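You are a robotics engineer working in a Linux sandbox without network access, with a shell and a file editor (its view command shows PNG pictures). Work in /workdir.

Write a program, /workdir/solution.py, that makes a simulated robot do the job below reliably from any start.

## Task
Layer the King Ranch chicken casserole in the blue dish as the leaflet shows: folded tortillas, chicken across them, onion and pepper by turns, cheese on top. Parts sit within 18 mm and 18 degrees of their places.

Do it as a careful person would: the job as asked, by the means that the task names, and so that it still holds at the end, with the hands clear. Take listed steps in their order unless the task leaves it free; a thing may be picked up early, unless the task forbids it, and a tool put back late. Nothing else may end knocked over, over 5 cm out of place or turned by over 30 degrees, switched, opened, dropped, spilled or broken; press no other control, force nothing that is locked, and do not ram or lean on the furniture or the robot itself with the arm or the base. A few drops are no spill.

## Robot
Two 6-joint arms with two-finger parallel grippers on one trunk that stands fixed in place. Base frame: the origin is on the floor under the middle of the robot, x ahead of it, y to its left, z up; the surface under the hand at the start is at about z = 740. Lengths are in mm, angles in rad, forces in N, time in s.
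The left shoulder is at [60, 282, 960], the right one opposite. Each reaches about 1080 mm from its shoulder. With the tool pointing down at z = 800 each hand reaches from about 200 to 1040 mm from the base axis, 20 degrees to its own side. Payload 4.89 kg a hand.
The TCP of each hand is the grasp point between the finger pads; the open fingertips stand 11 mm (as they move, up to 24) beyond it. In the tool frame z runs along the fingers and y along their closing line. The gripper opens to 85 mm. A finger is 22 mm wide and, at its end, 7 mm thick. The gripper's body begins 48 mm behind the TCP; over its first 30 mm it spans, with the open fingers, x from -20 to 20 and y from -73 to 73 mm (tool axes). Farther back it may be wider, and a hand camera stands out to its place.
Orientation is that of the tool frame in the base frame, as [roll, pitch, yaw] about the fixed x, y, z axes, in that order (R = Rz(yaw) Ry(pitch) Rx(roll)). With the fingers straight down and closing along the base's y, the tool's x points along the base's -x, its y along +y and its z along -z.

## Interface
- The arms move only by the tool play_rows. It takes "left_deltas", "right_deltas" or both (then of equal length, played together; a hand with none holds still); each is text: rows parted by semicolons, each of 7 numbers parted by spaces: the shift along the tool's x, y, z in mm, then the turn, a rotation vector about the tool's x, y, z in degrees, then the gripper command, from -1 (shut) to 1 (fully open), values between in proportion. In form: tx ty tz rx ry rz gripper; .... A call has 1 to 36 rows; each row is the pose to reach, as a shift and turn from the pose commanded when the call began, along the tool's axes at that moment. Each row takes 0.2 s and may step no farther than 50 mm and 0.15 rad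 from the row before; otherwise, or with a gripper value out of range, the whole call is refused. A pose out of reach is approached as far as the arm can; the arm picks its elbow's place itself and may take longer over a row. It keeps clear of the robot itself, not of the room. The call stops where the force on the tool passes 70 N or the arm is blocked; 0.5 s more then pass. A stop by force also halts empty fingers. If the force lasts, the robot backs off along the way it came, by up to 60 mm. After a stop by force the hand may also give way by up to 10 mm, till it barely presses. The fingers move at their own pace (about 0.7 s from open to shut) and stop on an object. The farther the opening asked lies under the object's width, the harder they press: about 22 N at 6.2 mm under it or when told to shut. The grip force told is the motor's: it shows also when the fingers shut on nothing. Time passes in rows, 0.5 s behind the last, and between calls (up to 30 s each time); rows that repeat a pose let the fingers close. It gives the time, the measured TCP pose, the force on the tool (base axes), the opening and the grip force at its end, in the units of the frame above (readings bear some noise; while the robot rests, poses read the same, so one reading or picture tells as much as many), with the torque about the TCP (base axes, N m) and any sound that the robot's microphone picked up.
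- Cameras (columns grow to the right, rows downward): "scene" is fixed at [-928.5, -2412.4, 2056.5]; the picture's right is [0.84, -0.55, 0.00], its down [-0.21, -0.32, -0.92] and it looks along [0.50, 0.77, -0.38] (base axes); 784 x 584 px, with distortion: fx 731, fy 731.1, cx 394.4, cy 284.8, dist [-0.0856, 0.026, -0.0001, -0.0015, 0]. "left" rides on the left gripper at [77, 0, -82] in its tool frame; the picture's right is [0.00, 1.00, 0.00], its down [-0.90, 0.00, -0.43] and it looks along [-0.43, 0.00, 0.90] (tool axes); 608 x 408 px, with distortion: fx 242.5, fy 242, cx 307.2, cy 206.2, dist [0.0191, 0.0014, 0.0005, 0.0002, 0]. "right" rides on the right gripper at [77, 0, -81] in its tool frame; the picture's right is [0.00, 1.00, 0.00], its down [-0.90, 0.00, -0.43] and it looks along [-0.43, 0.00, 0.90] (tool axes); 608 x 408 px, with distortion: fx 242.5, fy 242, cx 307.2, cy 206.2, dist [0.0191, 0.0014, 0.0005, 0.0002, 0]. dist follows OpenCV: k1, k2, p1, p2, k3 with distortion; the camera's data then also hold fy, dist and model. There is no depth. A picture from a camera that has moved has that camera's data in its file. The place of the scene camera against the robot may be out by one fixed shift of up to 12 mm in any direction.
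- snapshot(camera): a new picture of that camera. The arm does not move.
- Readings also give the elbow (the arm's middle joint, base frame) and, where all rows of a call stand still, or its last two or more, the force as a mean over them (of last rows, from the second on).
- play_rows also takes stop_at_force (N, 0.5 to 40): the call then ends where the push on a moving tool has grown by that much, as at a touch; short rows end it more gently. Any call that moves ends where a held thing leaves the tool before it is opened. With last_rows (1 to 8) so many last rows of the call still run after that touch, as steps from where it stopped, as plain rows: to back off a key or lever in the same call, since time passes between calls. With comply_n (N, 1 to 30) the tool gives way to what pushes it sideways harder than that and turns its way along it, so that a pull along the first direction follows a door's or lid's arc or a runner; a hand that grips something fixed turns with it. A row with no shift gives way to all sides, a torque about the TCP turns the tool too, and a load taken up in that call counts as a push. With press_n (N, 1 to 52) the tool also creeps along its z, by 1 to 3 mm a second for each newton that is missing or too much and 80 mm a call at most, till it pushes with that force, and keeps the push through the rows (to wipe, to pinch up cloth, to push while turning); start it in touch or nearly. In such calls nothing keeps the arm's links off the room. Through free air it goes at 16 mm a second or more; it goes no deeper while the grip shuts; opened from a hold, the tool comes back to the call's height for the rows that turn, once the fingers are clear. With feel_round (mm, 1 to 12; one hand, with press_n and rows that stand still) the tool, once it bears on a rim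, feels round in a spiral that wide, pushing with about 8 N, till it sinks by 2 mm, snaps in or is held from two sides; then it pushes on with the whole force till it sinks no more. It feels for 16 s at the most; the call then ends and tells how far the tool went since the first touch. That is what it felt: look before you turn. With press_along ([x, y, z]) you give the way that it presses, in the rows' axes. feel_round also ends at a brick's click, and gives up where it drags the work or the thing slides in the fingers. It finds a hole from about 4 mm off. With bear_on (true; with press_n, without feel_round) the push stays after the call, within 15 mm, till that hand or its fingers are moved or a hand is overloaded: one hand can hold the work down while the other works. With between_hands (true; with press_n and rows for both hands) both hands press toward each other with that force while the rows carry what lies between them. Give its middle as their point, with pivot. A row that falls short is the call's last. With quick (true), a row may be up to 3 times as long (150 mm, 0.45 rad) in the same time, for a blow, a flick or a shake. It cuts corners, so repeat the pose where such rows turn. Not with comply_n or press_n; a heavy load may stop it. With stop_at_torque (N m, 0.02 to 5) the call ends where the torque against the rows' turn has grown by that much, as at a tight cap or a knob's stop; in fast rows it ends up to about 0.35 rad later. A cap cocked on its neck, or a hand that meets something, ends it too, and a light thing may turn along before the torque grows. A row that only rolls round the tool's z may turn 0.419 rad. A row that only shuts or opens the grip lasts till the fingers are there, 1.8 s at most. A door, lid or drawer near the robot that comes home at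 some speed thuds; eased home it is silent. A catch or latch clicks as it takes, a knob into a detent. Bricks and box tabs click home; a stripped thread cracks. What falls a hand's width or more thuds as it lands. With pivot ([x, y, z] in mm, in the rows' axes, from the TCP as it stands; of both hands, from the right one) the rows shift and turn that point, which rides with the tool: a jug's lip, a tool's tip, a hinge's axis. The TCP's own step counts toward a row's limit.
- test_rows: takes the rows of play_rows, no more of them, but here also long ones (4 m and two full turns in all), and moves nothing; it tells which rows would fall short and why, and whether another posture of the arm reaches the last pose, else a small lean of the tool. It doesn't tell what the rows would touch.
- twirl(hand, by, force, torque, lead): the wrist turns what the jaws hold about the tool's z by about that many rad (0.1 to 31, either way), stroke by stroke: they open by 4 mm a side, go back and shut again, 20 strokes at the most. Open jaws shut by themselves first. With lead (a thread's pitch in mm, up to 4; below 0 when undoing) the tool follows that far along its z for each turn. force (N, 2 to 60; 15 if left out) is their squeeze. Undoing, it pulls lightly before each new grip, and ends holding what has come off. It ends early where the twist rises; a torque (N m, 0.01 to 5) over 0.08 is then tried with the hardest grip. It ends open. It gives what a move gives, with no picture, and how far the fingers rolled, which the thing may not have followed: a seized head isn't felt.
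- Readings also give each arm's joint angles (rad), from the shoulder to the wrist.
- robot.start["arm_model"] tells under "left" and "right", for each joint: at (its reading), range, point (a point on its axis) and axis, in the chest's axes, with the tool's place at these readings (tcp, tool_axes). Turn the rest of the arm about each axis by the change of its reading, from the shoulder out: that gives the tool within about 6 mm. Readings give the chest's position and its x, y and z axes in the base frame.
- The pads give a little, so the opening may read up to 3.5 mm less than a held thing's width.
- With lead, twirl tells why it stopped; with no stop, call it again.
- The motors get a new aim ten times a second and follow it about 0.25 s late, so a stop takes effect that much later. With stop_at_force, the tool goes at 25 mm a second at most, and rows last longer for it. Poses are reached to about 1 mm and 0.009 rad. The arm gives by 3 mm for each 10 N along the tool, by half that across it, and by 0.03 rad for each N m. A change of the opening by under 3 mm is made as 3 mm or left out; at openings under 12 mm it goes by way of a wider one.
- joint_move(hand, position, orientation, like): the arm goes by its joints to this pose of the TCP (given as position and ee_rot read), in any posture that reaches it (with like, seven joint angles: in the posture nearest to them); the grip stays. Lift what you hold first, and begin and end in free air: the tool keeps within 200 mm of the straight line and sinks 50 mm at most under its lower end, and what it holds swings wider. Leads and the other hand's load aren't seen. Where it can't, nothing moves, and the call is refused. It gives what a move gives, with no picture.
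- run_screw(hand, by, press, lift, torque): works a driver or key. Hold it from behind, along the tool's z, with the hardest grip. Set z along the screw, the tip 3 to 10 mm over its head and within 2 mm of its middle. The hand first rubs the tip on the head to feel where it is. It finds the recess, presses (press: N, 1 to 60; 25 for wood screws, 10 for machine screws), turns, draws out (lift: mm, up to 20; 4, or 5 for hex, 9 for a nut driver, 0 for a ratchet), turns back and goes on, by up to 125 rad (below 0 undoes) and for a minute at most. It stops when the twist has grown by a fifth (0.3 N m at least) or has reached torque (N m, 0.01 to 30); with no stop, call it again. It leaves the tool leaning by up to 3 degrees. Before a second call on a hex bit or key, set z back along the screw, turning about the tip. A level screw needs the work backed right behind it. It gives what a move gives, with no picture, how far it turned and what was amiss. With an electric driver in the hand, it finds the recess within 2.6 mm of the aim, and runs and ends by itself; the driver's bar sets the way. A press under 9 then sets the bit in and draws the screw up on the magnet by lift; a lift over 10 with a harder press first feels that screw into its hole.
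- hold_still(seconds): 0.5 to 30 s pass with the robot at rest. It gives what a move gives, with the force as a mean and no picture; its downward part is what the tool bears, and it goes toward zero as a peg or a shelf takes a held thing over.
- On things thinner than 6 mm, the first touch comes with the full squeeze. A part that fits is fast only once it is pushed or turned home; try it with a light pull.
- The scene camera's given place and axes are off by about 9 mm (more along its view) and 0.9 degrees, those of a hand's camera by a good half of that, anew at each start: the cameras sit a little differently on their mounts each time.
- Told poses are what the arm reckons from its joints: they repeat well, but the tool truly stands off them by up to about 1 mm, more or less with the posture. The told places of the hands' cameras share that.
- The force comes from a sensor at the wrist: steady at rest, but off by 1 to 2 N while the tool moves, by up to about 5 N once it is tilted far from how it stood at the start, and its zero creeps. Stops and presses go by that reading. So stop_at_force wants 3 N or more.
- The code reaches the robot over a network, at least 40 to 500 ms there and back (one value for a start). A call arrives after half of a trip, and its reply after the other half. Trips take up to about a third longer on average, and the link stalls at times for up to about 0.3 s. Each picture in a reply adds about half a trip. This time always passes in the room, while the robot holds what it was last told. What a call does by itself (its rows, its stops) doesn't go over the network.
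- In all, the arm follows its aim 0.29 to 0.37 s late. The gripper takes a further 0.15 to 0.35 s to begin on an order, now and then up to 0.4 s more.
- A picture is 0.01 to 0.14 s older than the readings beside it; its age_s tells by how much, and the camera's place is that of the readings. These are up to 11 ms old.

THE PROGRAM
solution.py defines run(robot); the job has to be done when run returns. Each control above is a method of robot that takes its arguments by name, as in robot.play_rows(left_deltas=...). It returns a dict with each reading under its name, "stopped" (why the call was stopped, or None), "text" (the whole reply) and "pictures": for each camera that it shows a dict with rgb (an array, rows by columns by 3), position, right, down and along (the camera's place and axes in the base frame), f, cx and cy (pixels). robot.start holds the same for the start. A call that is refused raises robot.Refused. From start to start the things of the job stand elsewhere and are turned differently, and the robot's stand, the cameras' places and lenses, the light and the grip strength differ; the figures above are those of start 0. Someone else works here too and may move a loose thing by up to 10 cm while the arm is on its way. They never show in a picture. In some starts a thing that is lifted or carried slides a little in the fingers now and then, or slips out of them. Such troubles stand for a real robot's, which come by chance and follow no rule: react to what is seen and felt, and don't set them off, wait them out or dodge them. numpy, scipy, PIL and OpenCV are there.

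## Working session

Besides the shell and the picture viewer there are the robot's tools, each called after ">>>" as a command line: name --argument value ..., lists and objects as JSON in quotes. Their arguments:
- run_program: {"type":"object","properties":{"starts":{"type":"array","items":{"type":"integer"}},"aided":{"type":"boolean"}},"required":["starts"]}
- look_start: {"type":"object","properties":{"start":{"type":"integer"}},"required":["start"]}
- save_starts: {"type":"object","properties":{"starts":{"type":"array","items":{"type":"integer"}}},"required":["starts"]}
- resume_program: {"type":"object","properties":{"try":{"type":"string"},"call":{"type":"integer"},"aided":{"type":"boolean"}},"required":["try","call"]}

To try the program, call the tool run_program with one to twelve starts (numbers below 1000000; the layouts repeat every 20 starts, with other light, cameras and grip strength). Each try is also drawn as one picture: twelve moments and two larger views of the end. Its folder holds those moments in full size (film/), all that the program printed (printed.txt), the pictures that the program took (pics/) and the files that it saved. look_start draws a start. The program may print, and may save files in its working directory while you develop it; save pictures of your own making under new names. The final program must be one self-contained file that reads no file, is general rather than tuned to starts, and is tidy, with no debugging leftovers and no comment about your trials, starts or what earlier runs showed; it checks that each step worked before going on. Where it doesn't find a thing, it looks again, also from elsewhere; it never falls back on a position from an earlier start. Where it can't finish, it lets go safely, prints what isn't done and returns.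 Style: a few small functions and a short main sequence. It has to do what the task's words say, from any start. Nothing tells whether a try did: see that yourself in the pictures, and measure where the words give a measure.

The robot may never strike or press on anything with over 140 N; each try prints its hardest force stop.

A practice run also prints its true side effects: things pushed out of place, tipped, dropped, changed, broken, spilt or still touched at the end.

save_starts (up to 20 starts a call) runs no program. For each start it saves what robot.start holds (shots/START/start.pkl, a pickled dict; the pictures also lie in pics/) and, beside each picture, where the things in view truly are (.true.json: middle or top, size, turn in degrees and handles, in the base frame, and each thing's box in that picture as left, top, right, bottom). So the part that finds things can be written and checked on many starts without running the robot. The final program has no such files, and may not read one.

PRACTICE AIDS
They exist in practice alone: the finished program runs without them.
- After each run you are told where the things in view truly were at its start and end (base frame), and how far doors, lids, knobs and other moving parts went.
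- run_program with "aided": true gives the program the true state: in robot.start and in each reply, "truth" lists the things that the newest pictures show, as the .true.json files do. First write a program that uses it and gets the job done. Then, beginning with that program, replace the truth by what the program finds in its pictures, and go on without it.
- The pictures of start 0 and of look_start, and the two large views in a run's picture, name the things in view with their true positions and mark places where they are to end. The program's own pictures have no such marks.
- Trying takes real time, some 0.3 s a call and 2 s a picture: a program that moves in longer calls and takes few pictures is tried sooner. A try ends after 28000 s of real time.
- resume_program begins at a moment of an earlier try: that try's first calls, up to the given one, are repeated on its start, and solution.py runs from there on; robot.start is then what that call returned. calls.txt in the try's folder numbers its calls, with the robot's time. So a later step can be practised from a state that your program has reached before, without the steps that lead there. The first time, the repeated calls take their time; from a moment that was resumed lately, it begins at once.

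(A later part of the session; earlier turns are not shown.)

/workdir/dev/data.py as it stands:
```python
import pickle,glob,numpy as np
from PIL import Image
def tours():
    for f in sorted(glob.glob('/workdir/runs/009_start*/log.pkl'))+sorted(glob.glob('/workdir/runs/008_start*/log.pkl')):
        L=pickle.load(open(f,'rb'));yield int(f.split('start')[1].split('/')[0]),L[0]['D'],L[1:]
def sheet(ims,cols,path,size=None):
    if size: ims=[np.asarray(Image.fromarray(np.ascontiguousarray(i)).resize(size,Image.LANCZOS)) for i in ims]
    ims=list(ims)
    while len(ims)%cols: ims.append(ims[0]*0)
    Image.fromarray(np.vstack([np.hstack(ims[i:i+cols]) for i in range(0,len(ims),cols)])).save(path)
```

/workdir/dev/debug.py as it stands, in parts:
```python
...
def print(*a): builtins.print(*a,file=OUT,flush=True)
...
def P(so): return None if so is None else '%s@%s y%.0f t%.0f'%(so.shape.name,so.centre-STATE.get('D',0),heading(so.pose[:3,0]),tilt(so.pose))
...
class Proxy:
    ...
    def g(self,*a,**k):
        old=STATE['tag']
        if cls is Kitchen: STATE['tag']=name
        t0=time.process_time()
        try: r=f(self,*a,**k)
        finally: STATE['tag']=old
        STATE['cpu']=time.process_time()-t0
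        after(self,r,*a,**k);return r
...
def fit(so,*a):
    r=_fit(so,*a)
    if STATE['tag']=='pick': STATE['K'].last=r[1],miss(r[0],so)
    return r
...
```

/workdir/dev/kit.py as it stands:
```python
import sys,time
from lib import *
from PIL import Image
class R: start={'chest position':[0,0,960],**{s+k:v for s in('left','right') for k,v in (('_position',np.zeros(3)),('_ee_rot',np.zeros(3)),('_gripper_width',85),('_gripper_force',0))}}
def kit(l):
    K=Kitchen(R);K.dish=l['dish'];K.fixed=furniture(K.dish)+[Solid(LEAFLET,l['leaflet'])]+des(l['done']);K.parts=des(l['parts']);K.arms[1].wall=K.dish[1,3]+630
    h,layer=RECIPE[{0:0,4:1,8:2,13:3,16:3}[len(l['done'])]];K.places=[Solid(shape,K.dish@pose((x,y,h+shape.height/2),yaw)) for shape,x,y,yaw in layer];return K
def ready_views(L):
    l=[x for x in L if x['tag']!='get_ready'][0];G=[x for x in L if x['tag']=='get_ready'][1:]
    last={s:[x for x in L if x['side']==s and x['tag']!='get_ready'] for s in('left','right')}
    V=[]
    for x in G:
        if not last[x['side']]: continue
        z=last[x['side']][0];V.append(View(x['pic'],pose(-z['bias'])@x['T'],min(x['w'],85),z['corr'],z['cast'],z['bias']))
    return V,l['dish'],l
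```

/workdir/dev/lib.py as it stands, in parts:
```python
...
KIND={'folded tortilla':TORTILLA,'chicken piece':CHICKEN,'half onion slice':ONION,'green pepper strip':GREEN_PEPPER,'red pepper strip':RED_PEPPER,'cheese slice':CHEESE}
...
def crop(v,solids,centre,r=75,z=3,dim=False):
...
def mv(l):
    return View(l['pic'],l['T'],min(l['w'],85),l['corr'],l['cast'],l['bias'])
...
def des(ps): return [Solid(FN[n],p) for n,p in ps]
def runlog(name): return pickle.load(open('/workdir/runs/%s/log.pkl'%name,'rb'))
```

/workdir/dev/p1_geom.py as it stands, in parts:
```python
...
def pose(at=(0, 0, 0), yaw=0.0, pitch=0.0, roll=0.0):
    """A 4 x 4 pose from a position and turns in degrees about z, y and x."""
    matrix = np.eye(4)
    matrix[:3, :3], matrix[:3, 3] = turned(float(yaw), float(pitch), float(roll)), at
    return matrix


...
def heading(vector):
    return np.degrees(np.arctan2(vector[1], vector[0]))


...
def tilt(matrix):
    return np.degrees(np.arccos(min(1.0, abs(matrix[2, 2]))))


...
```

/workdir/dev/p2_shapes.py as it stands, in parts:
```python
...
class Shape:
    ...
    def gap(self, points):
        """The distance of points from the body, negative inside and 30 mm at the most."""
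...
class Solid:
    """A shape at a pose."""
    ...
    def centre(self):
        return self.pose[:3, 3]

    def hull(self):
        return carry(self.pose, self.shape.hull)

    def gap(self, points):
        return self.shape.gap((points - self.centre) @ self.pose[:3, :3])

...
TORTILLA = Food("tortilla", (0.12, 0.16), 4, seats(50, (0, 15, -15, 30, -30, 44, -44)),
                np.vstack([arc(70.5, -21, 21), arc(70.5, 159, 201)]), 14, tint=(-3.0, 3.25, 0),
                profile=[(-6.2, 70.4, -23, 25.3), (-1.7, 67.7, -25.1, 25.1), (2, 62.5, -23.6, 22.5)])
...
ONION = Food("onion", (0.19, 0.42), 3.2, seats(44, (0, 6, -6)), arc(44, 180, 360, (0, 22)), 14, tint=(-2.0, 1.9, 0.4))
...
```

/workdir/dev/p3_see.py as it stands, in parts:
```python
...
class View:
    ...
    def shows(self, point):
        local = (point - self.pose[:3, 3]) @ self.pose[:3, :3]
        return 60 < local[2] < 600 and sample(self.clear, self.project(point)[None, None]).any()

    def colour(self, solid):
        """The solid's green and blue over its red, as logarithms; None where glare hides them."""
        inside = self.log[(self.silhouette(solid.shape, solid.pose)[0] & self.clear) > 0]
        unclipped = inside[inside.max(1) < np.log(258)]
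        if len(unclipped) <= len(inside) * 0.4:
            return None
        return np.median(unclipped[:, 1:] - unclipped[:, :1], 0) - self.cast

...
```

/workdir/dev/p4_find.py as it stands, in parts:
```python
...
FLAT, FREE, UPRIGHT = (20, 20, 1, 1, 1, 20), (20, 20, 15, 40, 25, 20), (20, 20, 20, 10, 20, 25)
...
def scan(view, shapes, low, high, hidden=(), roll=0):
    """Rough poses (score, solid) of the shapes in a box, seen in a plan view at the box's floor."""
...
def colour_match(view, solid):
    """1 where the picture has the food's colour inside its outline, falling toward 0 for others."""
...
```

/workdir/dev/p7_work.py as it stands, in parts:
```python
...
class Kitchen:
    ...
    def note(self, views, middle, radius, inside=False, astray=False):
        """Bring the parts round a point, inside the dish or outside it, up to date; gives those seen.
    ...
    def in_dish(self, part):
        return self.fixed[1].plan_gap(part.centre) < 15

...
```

```bash
cd /workdir; sed -n 28,75p runs/022_start45/log.txt | cut -c1-230; tail -4 runs/022_start45/log.txt | cut -c1-200; for s in 49 41 43 54 56; do echo == $s; grep -E "SLID|STOP|False|GONE|SEARCH|REGRASP|> None|put None|RESULT|Trace|Error|DRAG|FAULT|Not fin|END" runs/022_start$s/log.txt | cut -c1-160; done
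```

```text
  seen tor 0 -94 769 y-1 t0 | tor 2 92 767 y-0 t1
  truth fol 2 -93 769 y-90 t0 | fol 3 93 769 y-90 t0
  plan 1 tortilla@[  0.  32. 769.] y-0 t0 -> left cost 15.3 open 64 tilt 15 held [-42.5   0.   31. ]  cpu 1
#135 t=380 examine tortilla@[-14.6 224.7 759.6] y-0 t1 0.94 err [-1.3 -0.4 -1.4] tilt 0
  plan 1 tortilla@[  0.  32. 769.] y-0 t0 -> left cost 14.8 open 59 tilt 5 held [-0.   0.  19.6]  cpu 1
   grip 46.0 -> 48.5 7.4N
  pick True last 0.87 0.8
   inhand err [-1.7  0.6 -1.9] yaw 0 tilt 5 0 
   grip 55.0 -> 54.8 0.1N
  put tortilla@[  0.  32. 769.] y-0 t0
  seen tor 0 -94 768 y-1 t1 | tor 1 32 768 y-0 t0 | tor 2 92 767 y-0 t1
  truth fol 2 33 769 y-90 t0 | fol 2 -93 769 y-90 t0 | fol 3 93 769 y-90 t0
  ASTRAY True ['tortilla@[  0.4  32.1 767.7] y-0 t1 1.06 err [-1.3 -1.  -1.3] tilt 0', 'tortilla@[  0.2 -94.3 768.2] y-1 t1 1.03 err [-1.4 -1.5 -0.8] tilt 0', 'tortilla@[  1.6  92.3 767.5] y-0 t1 1.01 err [-1.1 -0.8 -1.5] tilt 0']
  ASTRAY None [] cpu 12
  seen tor 0 32 768 y-0 t1 | tor 0 -94 768 y-1 t1 | tor 2 92 768 y-0 t1
  truth fol 2 33 769 y-90 t0 | fol 2 -93 769 y-90 t0 | fol 3 93 769 y-90 t0
  SEARCH [3, 4, 4, 1, 1, 3]
  ASTRAY True ['tortilla@[  0.5  32.2 767.4] y-0 t1 1.04 err [-1.2 -0.9 -1.6] tilt 0', 'tortilla@[  0.5 -94.6 768.1] y-1 t1 1.03 err [-1.2 -1.8 -0.9] tilt 0', 'tortilla@[  1.5  92.6 767.7] y-0 t1 1.01 err [-1.2 -0.6 -1.3] tilt 0']
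  ASTRAY None [] cpu 16
  seen tor 0 32 767 y-0 t1 | tor 0 -95 768 y-1 t1 | tor 1 93 768 y-0 t1
  truth fol 2 33 769 y-90 t0 | fol 2 -93 769 y-90 t0 | fol 3 93 769 y-90 t0
  SEARCH [3, 4, 4, 1, 1, 3]
  ASTRAY True ['tortilla@[  0.6  32.2 767.4] y-0 t1 1.05 err [-1.1 -1.  -1.6] tilt 0', 'tortilla@[  0.4 -94.5 768.3] y-1 t2 1.03 err [-1.3 -1.6 -0.7] tilt 0', 'tortilla@[  1.7  92.3 767.8] y-0 t2 1.01 err [-1.  -0.9 -1.2] tilt 0',
  ASTRAY None [] cpu 14
  seen tor 1 32 767 y-0 t1 | tor 0 -94 768 y-1 t2 | tor 2 92 768 y-0 t2 | tor 54 59 769 y-90 t0
  truth fol 2 33 769 y-90 t0 | fol 2 -93 769 y-90 t0 | fol 3 93 769 y-90 t0
  SEARCH [4, 4, 4, 1, 1, 3]
  plan 1 tortilla@[ -0. -32. 769.] y-0 t0 -> None cpu 12
#247 t=695 examine tortilla@[ 56.   60.9 769.5] y-90 t0 0.77 err [54.3 27.7  0.5] tilt 0
  plan 1 tortilla@[ -0. -32. 769.] y-0 t0 -> None cpu 14
  DRAG False tortilla@[ 56.   60.9 769.5] y-90 t0 cpu 3
  plan 1 tortilla@[ -0. -32. 769.] y-0 t0 -> None cpu 11
  ASTRAY None [] cpu 9
  ASTRAY True ['tortilla@[  0.9  32.1 767.9] y-0 t2 1.08 err [-0.8 -1.  -1.1] tilt 0', 'tortilla@[  0.5 -94.6 768.3] y-1 t1 1.03 err [-1.2 -1.8 -0.7] tilt 0', 'tortilla@[  1.9  92.4 767.9] y-0 t2 1.02 err [-0.8 -0.8 -1.1] tilt 0',
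  ASTRAY None [] cpu 14
  seen tor 1 32 768 y-0 t2 | tor 0 -95 768 y-1 t1 | tor 2 92 768 y-0 t2 | tor 55 62 769 y-90 t0
  truth fol 2 33 769 y-90 t0 | fol 2 -93 769 y-90 t0 | fol 3 93 769 y-90 t0
#268 t=764 examine GONE tortilla@[  0.4 -94.5 768.3] y-1 t2 None None
  plan 1 tortilla@[ -0. -32. 769.] y-0 t0 -> None cpu 13
#275 t=807 examine tortilla@[ 56.3  62.3 769.4] y-90 t0 0.76 err [ 53.6 -30.8   0.4] tilt 0
  plan 1 tortilla@[ -0. -32. 769.] y-0 t0 -> None cpu 13
  DRAG False tortilla@[ 56.3  62.3 769.4] y-90 t0 cpu 2
  plan 1 tortilla@[ -0. -32. 769.] y-0 t0 -> None cpu 11
  ASTRAY None [] cpu 11
  ASTRAY True ['tortilla@[  0.8  32.3 768.1] y-0 t2 1.08 err [-0.9 -0.9 -0.9] tilt 0', 'tortilla@[  0.4 -94.5 768.4] y-1 t1 1.03 err [-1.3 -1.6 -0.6] tilt 0', 'tortilla@[  1.7  92.5 768.3] y-0 t2 1.02 err [-1.  -0.7 -0.7] tilt 0',
  ASTRAY None [] cpu 15
  seen tor 1 32 768 y-0 t2 | tor 0 -94 768 y-1 t1 | tor 2 92 768 y-0 t2 | tor 55 62 769 y-90 t0
  truth fol 2 33 769 y-90 t0 | fol 2 -93 769 y-90 t0 | fol 3 93 769 y-90 t0
#380 t=1225 examine GONE tortilla@[  0.6 -94.6 767.9] y-1 t1 None None
Not finished: no tortilla could be brought to its place. Still to be laid: tortilla, chicken, onion, green pepper, red pepper, cheese.
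RESULT worst 410 ['tortilla 61 0 0', 'chicken 328 0 0', 'chicken 319 0 0', 'chicken 210 0 0', 'chicken 196 0 0', 'onion 350 95 21', 'green pepper 354 -101 0', 'onion 186 95 21', 'red pepper 410 50 0',
END t=1262 cpu=680
== 49
  pick False last 0.25 4.3
   STOP 68 drag stopped in row 15 (left hand): the force on the tool changed by as muc [899.7, 321.1, 786.8] [1.0, 0.0, 0.8] 0.0 29.6
  DRAG True tortilla@[292.5 351.6 754.1] y90 t18 cpu 3
  plan 1 tortilla@[ -0.1 -32.  769. ] y-0 t0 -> None cpu 2
  plan 1 tortilla@[ -0.1 -32.  769. ] y-0 t0 -> None cpu 2
   STOP 125 drag stopped in row 20 (left hand): the force on the tool changed by as muc [911.8, 321.7, 777.8] [0.3, -0.4, 1.2] 0.0 26.6
  DRAG True tortilla@[305.3 352.  749.8] y90 t11 cpu 1
   STOP 142 drag stopped in row 19 (left hand): the force on the tool changed by as muc [929.9, 321.7, 778.3] [-0.1, -0.4, 1.3] 0.0 19.8
  DRAG True tortilla@[330.  351.9 749.7] y90 t11 cpu 2
   SLIDE seen [-18.   0.   0.]
   inhand err [18.   0.4 -1.3] yaw 2 tilt 15 5 SLID
   SLIDE seen [18.  0.  0.]
  put None
RESULT worst 4 []
END t=1072 cpu=222
== 41
   STOP 181 drag stopped in row 15 (right hand): the force on the tool changed by as mu [439.1, -42.9, 782.0] [0.3, 0.1, 1.5] 0.0 26.5
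  DRAG True chicken@[-163.3 -150.7  748.9] y90 t0 cpu 6
   inhand err [ 2.9 -2.5 -1.3] yaw -0 tilt 0 0 SLID
#284 t=669 examine GONE red pepper@[130.8 396.3 776.4] y-0 t59 None None
#348 t=834 examine GONE onion@[178.3 -30.7 848.9] y-85 t33 None None
  pick False last 0.05 2.6
#438 t=1039 examine GONE cheese@[187.9 122.4 757.2] y173 t0 None None
RESULT worst 8 []
END t=1107 cpu=270
== 43
RESULT worst 5 []
END t=844 cpu=116
== 54
  pick False last 0.23 5.3
#91 t=227 examine GONE tortilla@[155.  224.9 759.2] y-0 t0 None None
   STOP 201 drag stopped in row 15 (right hand): the force on the tool changed by as mu [439.1, -273.5, 781.7] [-2.8, 0.0, 7.2] 0.0 25.1
  DRAG True chicken@[-163.3 -356.8  749.2] y91 t0 cpu 2
RESULT worst 5 []
END t=943 cpu=130
== 56
  SEARCH [4, 4, 3, 1, 1, 3]
   inhand err [ 2.6 -0.7  3.8] yaw -0 tilt 5 5 SLID
RESULT worst 5 []
END t=859 cpu=169
```

```bash
cd /workdir; sed -n 1,27p runs/022_start45/log.txt | cut -c1-200; cd dev; cat > /tmp/c4.py <<'E'
import sys;sys.path.insert(0,'/workdir/dev')
from kit import *
L=runlog('022_start45')
c=np.array([840,366,757.])
V,dish,l=ready_views(L)
VV=V+[mv(x) for x in L if x['tag']=='search'][:14]
ims=[]
t=[t for x in L for t in x['truth'] or [] if t['name']=='folded tortilla' and abs(t['centre'][0]-840)<3][0];print(t)
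for v in VV:
    if v.shows(c):
        best=max(((fit(Solid(TORTILLA,pose(c,t['yaw']+90,pitch=p,roll=r)),[v],[],FREE)) for p,r in((t['tilt'],0),(-t['tilt'],0),(0,t['tilt']),(0,-t['tilt']))),key=lambda e:e[1])
        print(v.pose[:3,3],'%.2f'%best[1],best[0].centre,'t%.0f'%tilt(best[0].pose),'col %.2f'%colour_match(v,best[0]),v.colour(best[0]))
        ims.append(crop(v,[best[0]],c,r=60,z=3,dim=True))
while len(ims)%4: ims.append(np.zeros_like(ims[0]))
Image.fromarray(np.vstack([np.hstack(ims[i:i+4]) for i in range(0,len(ims),4)])).save('/tmp/c2.png')
E
python /tmp/c4.py
```

```text
dish [578.3  19.8 754.    0.    0.   -0.1] bias [1.2 0.6 0. ] leaflet [963.8  35.3 848.2] parts 15 [3, 4, 3, 1, 1, 3] cpu 49
  ASTRAY True [] cpu 10
  ASTRAY None ['tortilla@[154.7 222.9 759.9] y0 t0 0.87 err [-2.  -2.3 -1.1] tilt 0', 'tortilla@[-15.  224.4 760.2] y1 t1 0.81 err [-1.6 -0.7 -0.8] tilt 0'] cpu 18
  seen 
  SEARCH [3, 4, 4, 1, 1, 3]
  ASTRAY True [] cpu 9
  ASTRAY None ['tortilla@[154.8 224.3 759.7] y0 t0 0.86 err [-1.9 -0.9 -1.3] tilt 0', 'tortilla@[-15.2 225.4 759.9] y2 t1 0.77 err [-1.9  0.2 -1.1] tilt 0'] cpu 16
  seen 
  SEARCH [3, 4, 3, 1, 1, 3]
  plan 3 tortilla@[  0.1  96.  769. ] y-0 t0 -> left cost 9.6 open 64 tilt 0 held [-0.   0.  17.6]  cpu 3
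#95 t=293 examine tortilla@[155.2 224.7 759.5] y-0 t1 0.94 err [-1.5 -0.5 -1.5] tilt 0
  plan 1 tortilla@[  0.1  96.  769. ] y-0 t0 -> left cost 9.7 open 64 tilt 1 held [-0.   0.  17.6]  cpu 1
   grip 46.0 -> 47.9 6.9N
  pick True last 0.87 0.7
   inhand err [-1.8  0.8 -2. ] yaw -0 tilt 21 20 
   grip 55.0 -> 54.8 0.0N
  put tortilla@[  0.1  91.  769. ] y-0 t0
  seen tor 2 92 768 y-0 t0
  truth fol 3 93 769 y-90 t0
  plan 2 tortilla@[ -0.1 -96.  769. ] y-0 t0 -> left cost 9.7 open 64 tilt 1 held [-0.   0.  17.6]  cpu 3
#115 t=337 examine tortilla@[-14.7 304.7 759.5] y-0 t1 0.93 err [-1.4 -0.4 -1.5] tilt 0
  plan 1 tortilla@[ -0.1 -96.  769. ] y-0 t0 -> left cost 9.7 open 64 tilt 1 held [-0.   0.  17.6]  cpu 1
   grip 46.0 -> 47.9 6.3N
  pick True last 0.87 0.8
   inhand err [-1.   0.2 -1.6] yaw 0 tilt 19 20 
   grip 55.0 -> 54.8 0.0N
  put tortilla@[ -0.1 -91.  769. ] y-0 t0
{'name': 'folded tortilla', 'centre': [840.0, 366.0, 757.0], 'size': [50.0, 141.0, 14.0], 'yaw': -179.0, 'tilt': 27, 'foot_top_z': [739.0, 775.0]}
[ 531.1   19.7 1054.2] 0.94 [839.8 362.3 754.9] t22 col 1.00 [0.1 0.1]
[ 700.6   17.9 1081.4] 0.91 [838.7 364.6 754.4] t26 col 1.00 [0.1 0.1]
[ 471.5   19.9 1082.5] 0.94 [836.7 368.6 757.7] t23 col 1.00 [0.1 0.1]
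[ 523.   16. 1062.] 0.93 [839.8 361.6 754. ] t23 col 1.00 [0.1 0.2]
[ 692.8   16.  1089.9] 0.91 [838.6 363.5 754.7] t28 col 1.00 [0.1 0.1]
[ 691.1  315.5 1089.7] 0.95 [837.9 365.4 756.5] t28 col 1.00 [0.1 0.1]
[ 462.9  313.8 1090.1] 0.95 [838.  366.  754.7] t24 col 1.00 [0.1 0.1]
[ 461.7   16.6 1090.6] 0.94 [835.7 367.3 755. ] t28 col 1.00 [0.1 0.2]
[ 763.6  155.5 1089.7] 0.91 [838.1 363.7 757.4] t29 col 1.00 [0.1 0.1]
[ 765.2  446.1 1089.1] 0.94 [837.6 366.4 757.8] t29 col 1.00 [0.1 0.1]
[ 564.7  446.5 1090.1] 0.95 [837.1 365.  755.9] t25 col 1.00 [0.1 0.1]
[ 344.2  447.1 1089.3] 1.00 [838.2 362.9 755.3] t22 col 1.00 [0.1 0.2]
[ 344.6  156.7 1090.1] 1.00 [838.4 366.3 755.5] t23 col 1.00 [0.1 0.2]
[ 705.9  -22.  1081.5] 0.95 [838.3 367.1 757. ] t25 col 1.00 [0.1 0.1]
```

View /tmp/c2.png

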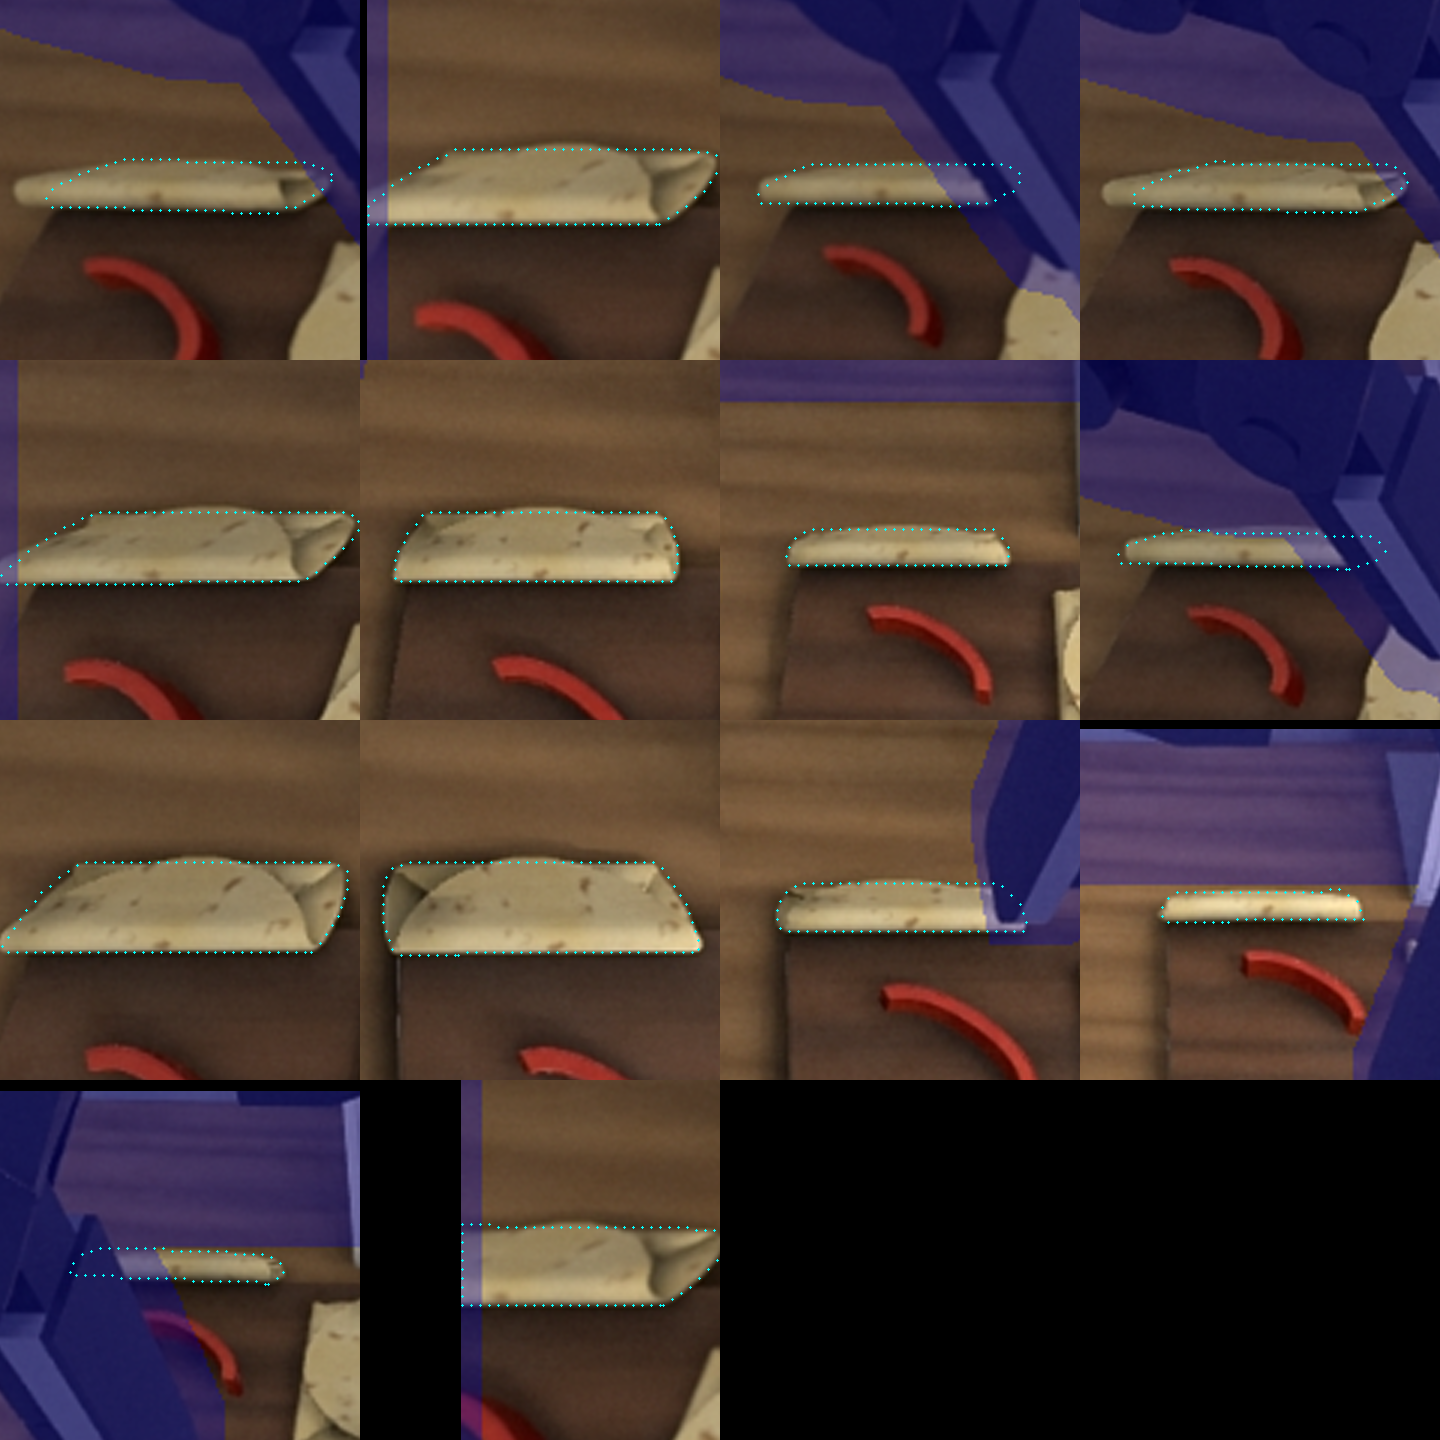

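```bash
cd /workdir/dev; cat > /tmp/c5.py <<'E'
import sys;sys.path.insert(0,'/workdir/dev')
import lib
from kit import *
L=runlog('022_start45')
c=np.array([840,366,757.])
V,dish,l=ready_views(L)
K=kit(l)
S=[mv(x) for x in L if x['tag']=='search'][:12]
low=np.r_[dish[:2,3]-(330,620),dish[2,3]+9];high=dish[:2,3]+(420,620)
for v in V+S:
    if v.shows(c):
      print(v.pose[:3,3],end=' ')
      for roll in (0,90):
        print(roll,[('%.2f'%s,g.centre[:2],round(heading(g.pose[:3,0]))) for s,g in scan(v,[TORTILLA],low,high,[K.fixed[0],K.fixed[5]],roll) if np.linalg.norm(g.centre-c)<50][:2],end=' ')
      print()
_r=lib.refine
def refine(shape,starts,views,fixed,nb=()):
    s,p=_r(shape,starts,views,fixed,nb)
    if np.linalg.norm((starts[0][0][:3,3]-c)[:2])<60: print(shape.name,starts[0][0][:3,3],'->','%.2f'%s,p.centre,'t%.0f'%tilt(p.pose),len(views),len(starts))
    return s,p
lib.refine=refine
for vs in (V,S):
  K.parts=[];K.note(vs,K.dish[:3,3],700);print([(p.shape.name,p.centre) for p in K.parts if p.shape in(TORTILLA,ONION)])
E
python /tmp/c5.py
```

```text
[ 531.1   19.7 1054.2] 0 [('0.51', array([830.3, 371.8]), 90)] 90 [('0.78', array([827.3, 371.8]), 90)] 
[ 700.6   17.9 1081.4] 0 [('0.59', array([833.3, 350.8]), 90)] 90 [('0.75', array([833.3, 350.8]), 90)] 
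[ 471.5   19.9 1082.5] 0 [('0.41', array([812.3, 365.8]), 70)] 90 [('0.62', array([824.3, 368.8]), 90)] 
[ 523.   16. 1062.] 0 [('0.48', array([830.3, 362.8]), 90)] 90 [('0.77', array([824.3, 362.8]), 90)] 
[ 692.8   16.  1089.9] 0 [('0.53', array([833.3, 350.8]), 90)] 90 [('0.77', array([833.3, 350.8]), 90)] 
[ 691.1  315.5 1089.7] 0 [('0.58', array([833.3, 365.8]), 90)] 90 [('0.81', array([833.3, 362.8]), 90)] 
[ 462.9  313.8 1090.1] 0 [('0.55', array([827.3, 365.8]), 90)] 90 [('0.86', array([824.3, 365.8]), 90)] 
[ 461.7   16.6 1090.6] 0 [] 90 [('0.49', array([821.3, 365.8]), 90)] 
[ 763.6  155.5 1089.7] 0 [('0.69', array([833.3, 359.8]), 90)] 90 [('0.67', array([833.3, 356.8]), 90)] 
[ 765.2  446.1 1089.1] 0 [('0.74', array([833.3, 365.8]), 90)] 90 [('0.72', array([833.3, 368.8]), 90)] 
[ 564.7  446.5 1090.1] 0 [('0.44', array([830.3, 362.8]), 90)] 90 [('0.66', array([827.3, 365.8]), 90)] 
[ 344.2  447.1 1089.3] 0 [('0.57', array([812.3, 362.8]), 90)] 90 [('0.91', array([821.3, 365.8]), 90)] 
[ 344.6  156.7 1090.1] 0 [] 90 [('0.51', array([821.3, 356.8]), 90), ('0.49', array([821.3, 323.8]), 90)] 
onion [843.3 364.1 747. ] -> 0.74 [839.5 362.3 755.4] t30 7 7
onion [843.1 364.4 747. ] -> 0.74 [839.5 362.2 755.4] t30 7 7
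onion [837.  338.9 747. ] -> 0.60 [837.  341.8 757. ] t32 6 7
onion [836.8 339.2 747. ] -> 0.60 [837.  341.7 756.8] t32 6 7
onion [840.3 393.5 747. ] -> 0.77 [839.3 373.7 755. ] t30 8 7
tortilla [840.  367.6 747. ] -> 0.72 [840.6 366.1 757.5] t27 8 7
tortilla [840.3 368.3 747. ] -> 0.73 [840.5 366.  757.5] t27 7 7
[('onion', array([ 788.4, -359.2,  760.3])), ('tortilla', array([733.3, 243.6, 760.1])), ('onion', array([ 652.7, -408.1,  753.9])), ('tortilla', array([563.2, 323.2, 760.2])), ('onion', array([ 448.2, -206.3,  747.9])), ('tortilla', array([563.1, 243.8, 760.6])), ('onion', array([839.3, 373.7, 755. ]))]
tortilla [836.7 361.9 747. ] -> 0.74 [840.3 365.5 755.8] t27 5 7
onion [839.8 336.7 747. ] -> 0.73 [838.7 353.5 754.9] t30 6 7
tortilla [836.7 369.8 747. ] -> 0.73 [840.3 365.5 755.8] t27 5 7
onion [843.  363.5 747. ] -> 0.74 [838.8 358.1 754.7] t29 6 7
onion [839.9 398.2 747. ] -> 0.69 [838.  381.1 755.1] t30 4 7
onion [843.3 358.7 747. ] -> 0.75 [838.8 368.5 754.8] t29 5 7
[('tortilla', array([563.4, 323.7, 760.1])), ('tortilla', array([732.7, 243.8, 760.1])), ('tortilla', array([562.9, 243.9, 760.3])), ('onion', array([ 789.3, -359.3,  760.7])), ('onion', array([ 652.9, -408.4,  753.9])), ('onion', array([ 448.2, -205.1,  751.9])), ('onion', array([838.8, 368.5, 754.8]))]
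```

```bash
cd /workdir/dev; cat > /tmp/c6.py <<'E'
import sys;sys.path.insert(0,'/workdir/dev')
import lib
from kit import *
L=runlog('022_start45')
c=np.array([840,366,757.])
V,dish,l=ready_views(L)
K=kit(l);F=K.fixed
S=[mv(x) for x in L if x['tag']=='search'][:12]
for vs in (V,S):
  vs=[v for v in vs if v.shows(c)]
  for sh,at in ((TORTILLA,pose((840,366,757),91,roll=27)),(TORTILLA,pose((840,366,757),91,roll=-27)),(TORTILLA,pose((840,366,757),-89,roll=27)),(TORTILLA,pose((840,366,757),-89,roll=-27))):
    p,s=fit(Solid(sh,at),vs,F[:1],FREE);p,s2=fit(p,vs,F[:1],FREE,(5,5,4,3));sunk=np.maximum(-gap(p.hull(),F)-2,0)
    print('%.2f %.2f'%(s,s2),p.centre,'t%.0f'%tilt(p.pose),'sunk %.1f %.2f'%(sunk.max(),sunk.mean()),[round(fit(p,[v],F[:1],(.01,)*6,(3,))[1],2) for v in vs])
E
python /tmp/c6.py
```

```text
0.90 0.90 [840.6 366.1 752.6] t27 sunk 4.8 0.31 [np.float64(0.84), np.float64(0.92), np.float64(0.85), np.float64(0.92), np.float64(0.91), np.float64(0.95), np.float64(0.93), np.float64(0.84)]
0.60 0.90 [840.5 366.  752.8] t27 sunk 4.7 0.29 [np.float64(0.85), np.float64(0.91), np.float64(0.86), np.float64(0.92), np.float64(0.9), np.float64(0.95), np.float64(0.94), np.float64(0.85)]
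0.60 0.92 [839.1 365.5 754. ] t25 sunk 2.3 0.10 [np.float64(0.87), np.float64(0.91), np.float64(0.88), np.float64(0.93), np.float64(0.92), np.float64(0.96), np.float64(0.95), np.float64(0.85)]
0.91 0.91 [839.1 365.9 754. ] t26 sunk 2.7 0.12 [np.float64(0.86), np.float64(0.9), np.float64(0.87), np.float64(0.92), np.float64(0.91), np.float64(0.95), np.float64(0.94), np.float64(0.87)]
0.89 0.89 [840.3 365.5 752.4] t27 sunk 3.4 0.33 [np.float64(0.92), np.float64(0.89), np.float64(0.94), np.float64(0.86), np.float64(0.88)]
0.53 0.53 [838.8 366.2 746.3] t7 sunk 6.0 0.85 [np.float64(0.51), np.float64(0.52), np.float64(0.44), np.float64(0.62), np.float64(0.62)]
0.68 0.94 [838.6 365.3 754.2] t24 sunk 0.6 0.05 [np.float64(0.92), np.float64(0.94), np.float64(0.94), np.float64(0.97), np.float64(0.98)]
0.94 0.94 [838.7 365.3 754.2] t24 sunk 0.7 0.06 [np.float64(0.91), np.float64(0.94), np.float64(0.94), np.float64(0.96), np.float64(0.98)]
```

```bash
cd /workdir/dev; nproc; cat > /tmp/c7.py <<'E'
import sys,os;os.environ['OMP_NUM_THREADS']=os.environ['OPENBLAS_NUM_THREADS']='1';sys.path.insert(0,'/workdir/dev')
import lib,glob,pickle
from kit import *
cv2.setNumThreads(1)
from multiprocessing import Pool
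def one(name):
    try:
        L=runlog(name);V,dish,l=ready_views(L);K=kit(l)
    except Exception as e: return name,None
    T={}
    for x in [x for x in L if x['tag']=='get_ready']:
        for t in x['truth'] or []:
            if t['name'] in KIND and not any(u['name']==t['name'] and np.linalg.norm(np.subtract(u['centre'],t['centre']))<8 for u in T.values()): T[len(T)]=t
    keep={};_c=lib.choose
    def choose(f,e,*a):
        keep['f']=f;return _c(f,e,*a)
    lib.choose=choose
    K.parts=[];t0=time.process_time();found=K.note(V,K.dish[:3,3],700);lib.choose=_c
    S={id(p):s for s,p in keep['f']}
    def match(p,t): return KIND[t['name']] is p.shape and np.linalg.norm(p.centre-t['centre'])<14
    out=[]
    for t in T.values():
        s=max([s for s,p in keep['f'] if match(p,t)],default=0);ok=any(match(p,t) for p in found)
        riv=max([(s2,p.shape.name) for s2,p in keep['f'] if p.shape is not KIND[t['name']] and np.linalg.norm(p.centre-t['centre'])<40],default=(0,''))
        if s<0.8 or not ok or riv[0]>s-0.1: out.append('%s%s t%d %.2f (%s %.2f)'%('' if ok else 'MISS ',KIND[t['name']].name,t['tilt'],s,riv[1],riv[0]))
    out+=['PHANTOM %s %s t%.0f %.2f'%(p.shape.name,(p.centre-dish[:3,3]).round(),tilt(p.pose),S[id(p)]) for p in found if not any(match(p,t) for t in T.values())]
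    free=max([(s,p.shape.name) for s,p in keep['f'] if not K.in_dish(p) and not any(np.linalg.norm(p.centre-t['centre'])<55 for t in T.values())],default=(0,''))
    return name,'%d/%d cpu %.0f free %.2f %s | '%(len(found),len(T),time.process_time()-t0,*free)+'; '.join(out)
names=sorted({os.path.basename(os.path.dirname(f)) for g in sys.argv[1:] for f in glob.glob('/workdir/runs/%s/log.pkl'%g)})
last={n.split('start')[1]:n for n in names}
with Pool(os.cpu_count()) as P:
    for n,r in P.imap(one,sorted(last.values())): print(n,r,flush=True)
E
timeout 570 python /tmp/c7.py '01[2-9]*' '02*' > /tmp/c7_old.txt 2>&1; cut -c1-230 /tmp/c7_old.txt
```

```text
2
012_start5 16/16 cpu 46 free 0.67 tortilla | MISS tortilla t27 0.75 (onion 0.79); PHANTOM onion [260. 352.   1.] t29 0.79
012_start6 16/16 cpu 30 free 0.65 tortilla | 
014_start18 16/16 cpu 25 free 0.64 tortilla | 
014_start19 16/16 cpu 29 free 0.70 tortilla | 
015_start15 16/16 cpu 39 free 0.71 tortilla | 
015_start17 16/16 cpu 38 free 0.63 tortilla | 
015_start2 16/16 cpu 30 free 0.65 tortilla | 
015_start7 16/16 cpu 26 free 0.67 tortilla | 
016_start13 16/16 cpu 15 free 0.64 tortilla | 
016_start9 16/16 cpu 14 free 0.51 tortilla | 
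017_start24 16/16 cpu 40 free 0.71 tortilla | chicken t0 0.73 (onion 0.64)
017_start25 16/16 cpu 34 free 0.67 tortilla | MISS tortilla t27 0.76 (onion 0.78); PHANTOM onion [260. 351.   1.] t30 0.78
017_start26 16/16 cpu 36 free 0.67 tortilla | 
017_start28 16/16 cpu 36 free 0.66 tortilla | 
017_start29 16/16 cpu 31 free 0.55 tortilla | 
017_start30 16/16 cpu 31 free 0.66 tortilla | 
017_start31 16/16 cpu 40 free 0.64 tortilla | 
017_start33 16/16 cpu 36 free 0.65 tortilla | chicken t0 0.77 (onion 0.73)
018_start20 16/16 cpu 20 free 0.68 tortilla | red pepper t18 0.78 ( 0.00)
019_start22 16/16 cpu 31 free 0.67 tortilla | 
020_start27 16/16 cpu 33 free 0.70 tortilla | 
020_start32 16/16 cpu 35 free 0.68 tortilla | 
020_start35 16/16 cpu 37 free 0.66 tortilla | 
020_start37 16/16 cpu 41 free 0.64 tortilla | 
021_start53 16/16 cpu 29 free 0.66 tortilla | 
022_start41 16/16 cpu 47 free 0.65 tortilla | 
022_start43 16/16 cpu 41 free 0.66 tortilla | 
022_start45 16/16 cpu 44 free 0.65 tortilla | MISS tortilla t27 0.73 (onion 0.77); PHANTOM onion [261. 354.   1.] t30 0.77
022_start49 16/16 cpu 37 free 0.53 tortilla | 
022_start54 16/16 cpu 30 free 0.65 tortilla | 
022_start56 15/16 cpu 31 free 0.71 tortilla | MISS chicken t12 0.69 ( 0.00)
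```

```bash
cd /workdir/dev; cat > /tmp/c8.py <<'E'
import sys,os;os.environ['OMP_NUM_THREADS']=os.environ['OPENBLAS_NUM_THREADS']='1';sys.path.insert(0,'/workdir/dev')
import lib,glob,pickle
from kit import *
cv2.setNumThreads(1)
from multiprocessing import Pool
def one(name):
    L=runlog(name);V,dish,l=ready_views(L);K=kit(l)
    T={}
    for x in [x for x in L if x['tag']=='get_ready']:
        for t in x['truth'] or []:
            if t['name'] in KIND and not any(u['name']==t['name'] and np.linalg.norm(np.subtract(u['centre'],t['centre']))<8 for u in T.values()): T[len(T)]=t
    keep={};_c=lib.choose
    def choose(f,e,*a):
        keep['f']=f;return _c(f,e,*a)
    lib.choose=choose
    K.parts=[];found=K.note(V,K.dish[:3,3],700);lib.choose=_c
    def match(p,t): return KIND[t['name']] is p.shape and np.linalg.norm(p.centre-t['centre'])<14
    weak=min((max([(s,p) for s,p in keep['f'] if match(p,t)],key=lambda e:e[0]) for t in T.values()),key=lambda e:e[0])
    free=max([(s,p) for s,p in keep['f'] if not K.in_dish(p) and not any(np.linalg.norm(p.centre-t['centre'])<55 for t in T.values())],key=lambda e:e[0])
    ims=[];txt=[]
    for s,p in (weak,free):
        vs=[v for v in V if v.shows(p.centre)];raw=fit(p,vs,K.fixed[:1],(1,)*6,(3,))[1]
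        txt.append('%s %s t%.0f %.2f raw %.2f col %s'%(p.shape.name,(p.centre-dish[:3,3]).round(),tilt(p.pose),s,raw,[round(float(colour_match(v,p)),2) for v in vs]))
        v=min(vs,key=lambda v:np.linalg.norm(v.pose[:3,3]-p.centre));ims.append(crop(v,[p],p.centre,r=70,z=2))
    return name,txt,np.vstack(ims)
with Pool(2) as P: R=P.map(one,['017_start24','017_start33','022_start56','015_start15','014_start19'])
for n,t,_ in R: print(n,*t,sep='\n   ')
Image.fromarray(np.hstack([r[2] for r in R])).save('/tmp/c2.png')
E
python /tmp/c8.py
```

```text
017_start24
   chicken [ -96. -223.    9.] t0 0.73 raw 0.75 col [0.95, 0.95, 0.95, 0.95, 0.95, 0.87, 0.8]
   tortilla [ 80. 305.   7.] t0 0.71 raw 0.69 col [1.0, 1.0, 1.0, 1.0, 1.0, 1.0, 1.0, 1.0]
017_start33
   chicken [ -97. -227.    9.] t0 0.77 raw 0.75 col [0.95, 0.99, 0.95, 0.95, 0.11, 0.93, 0.83]
   tortilla [ 81. 224.   6.] t0 0.65 raw 0.62 col [1.0, 1.0, 1.0, 1.0, 1.0, 1.0, 1.0, 1.0, 1.0, 1.0]
022_start56
   chicken [-124. -382.   11.] t25 0.69 raw 0.74 col [1.0, 1.0, 1.0]
   tortilla [ 92. 225.   6.] t0 0.71 raw 0.69 col [1.0, 1.0, 1.0, 1.0, 1.0, 1.0, 1.0, 1.0, 1.0, 1.0]
015_start15
   chicken [ -87. -285.   14.] t19 0.83 raw 0.93 col [0.95, 1.0, 0.95, 1.0, 0.38, 0.66, 0.67]
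   tortilla [ 80. 303.   6.] t0 0.71 raw 0.68 col [1.0, 1.0, 1.0, 1.0, 1.0, 1.0, 1.0, 1.0, 1.0, 1.0]
014_start19
   tortilla [-15. 224.   7.] t1 0.86 raw 0.84 col [1.0, 1.0, 1.0, 1.0, 1.0, 1.0, 1.0]
   tortilla [ 80. 304.   6.] t0 0.70 raw 0.67 col [1.0, 1.0, 1.0, 1.0, 1.0, 1.0, 1.0, 1.0, 1.0, 1.0]
```

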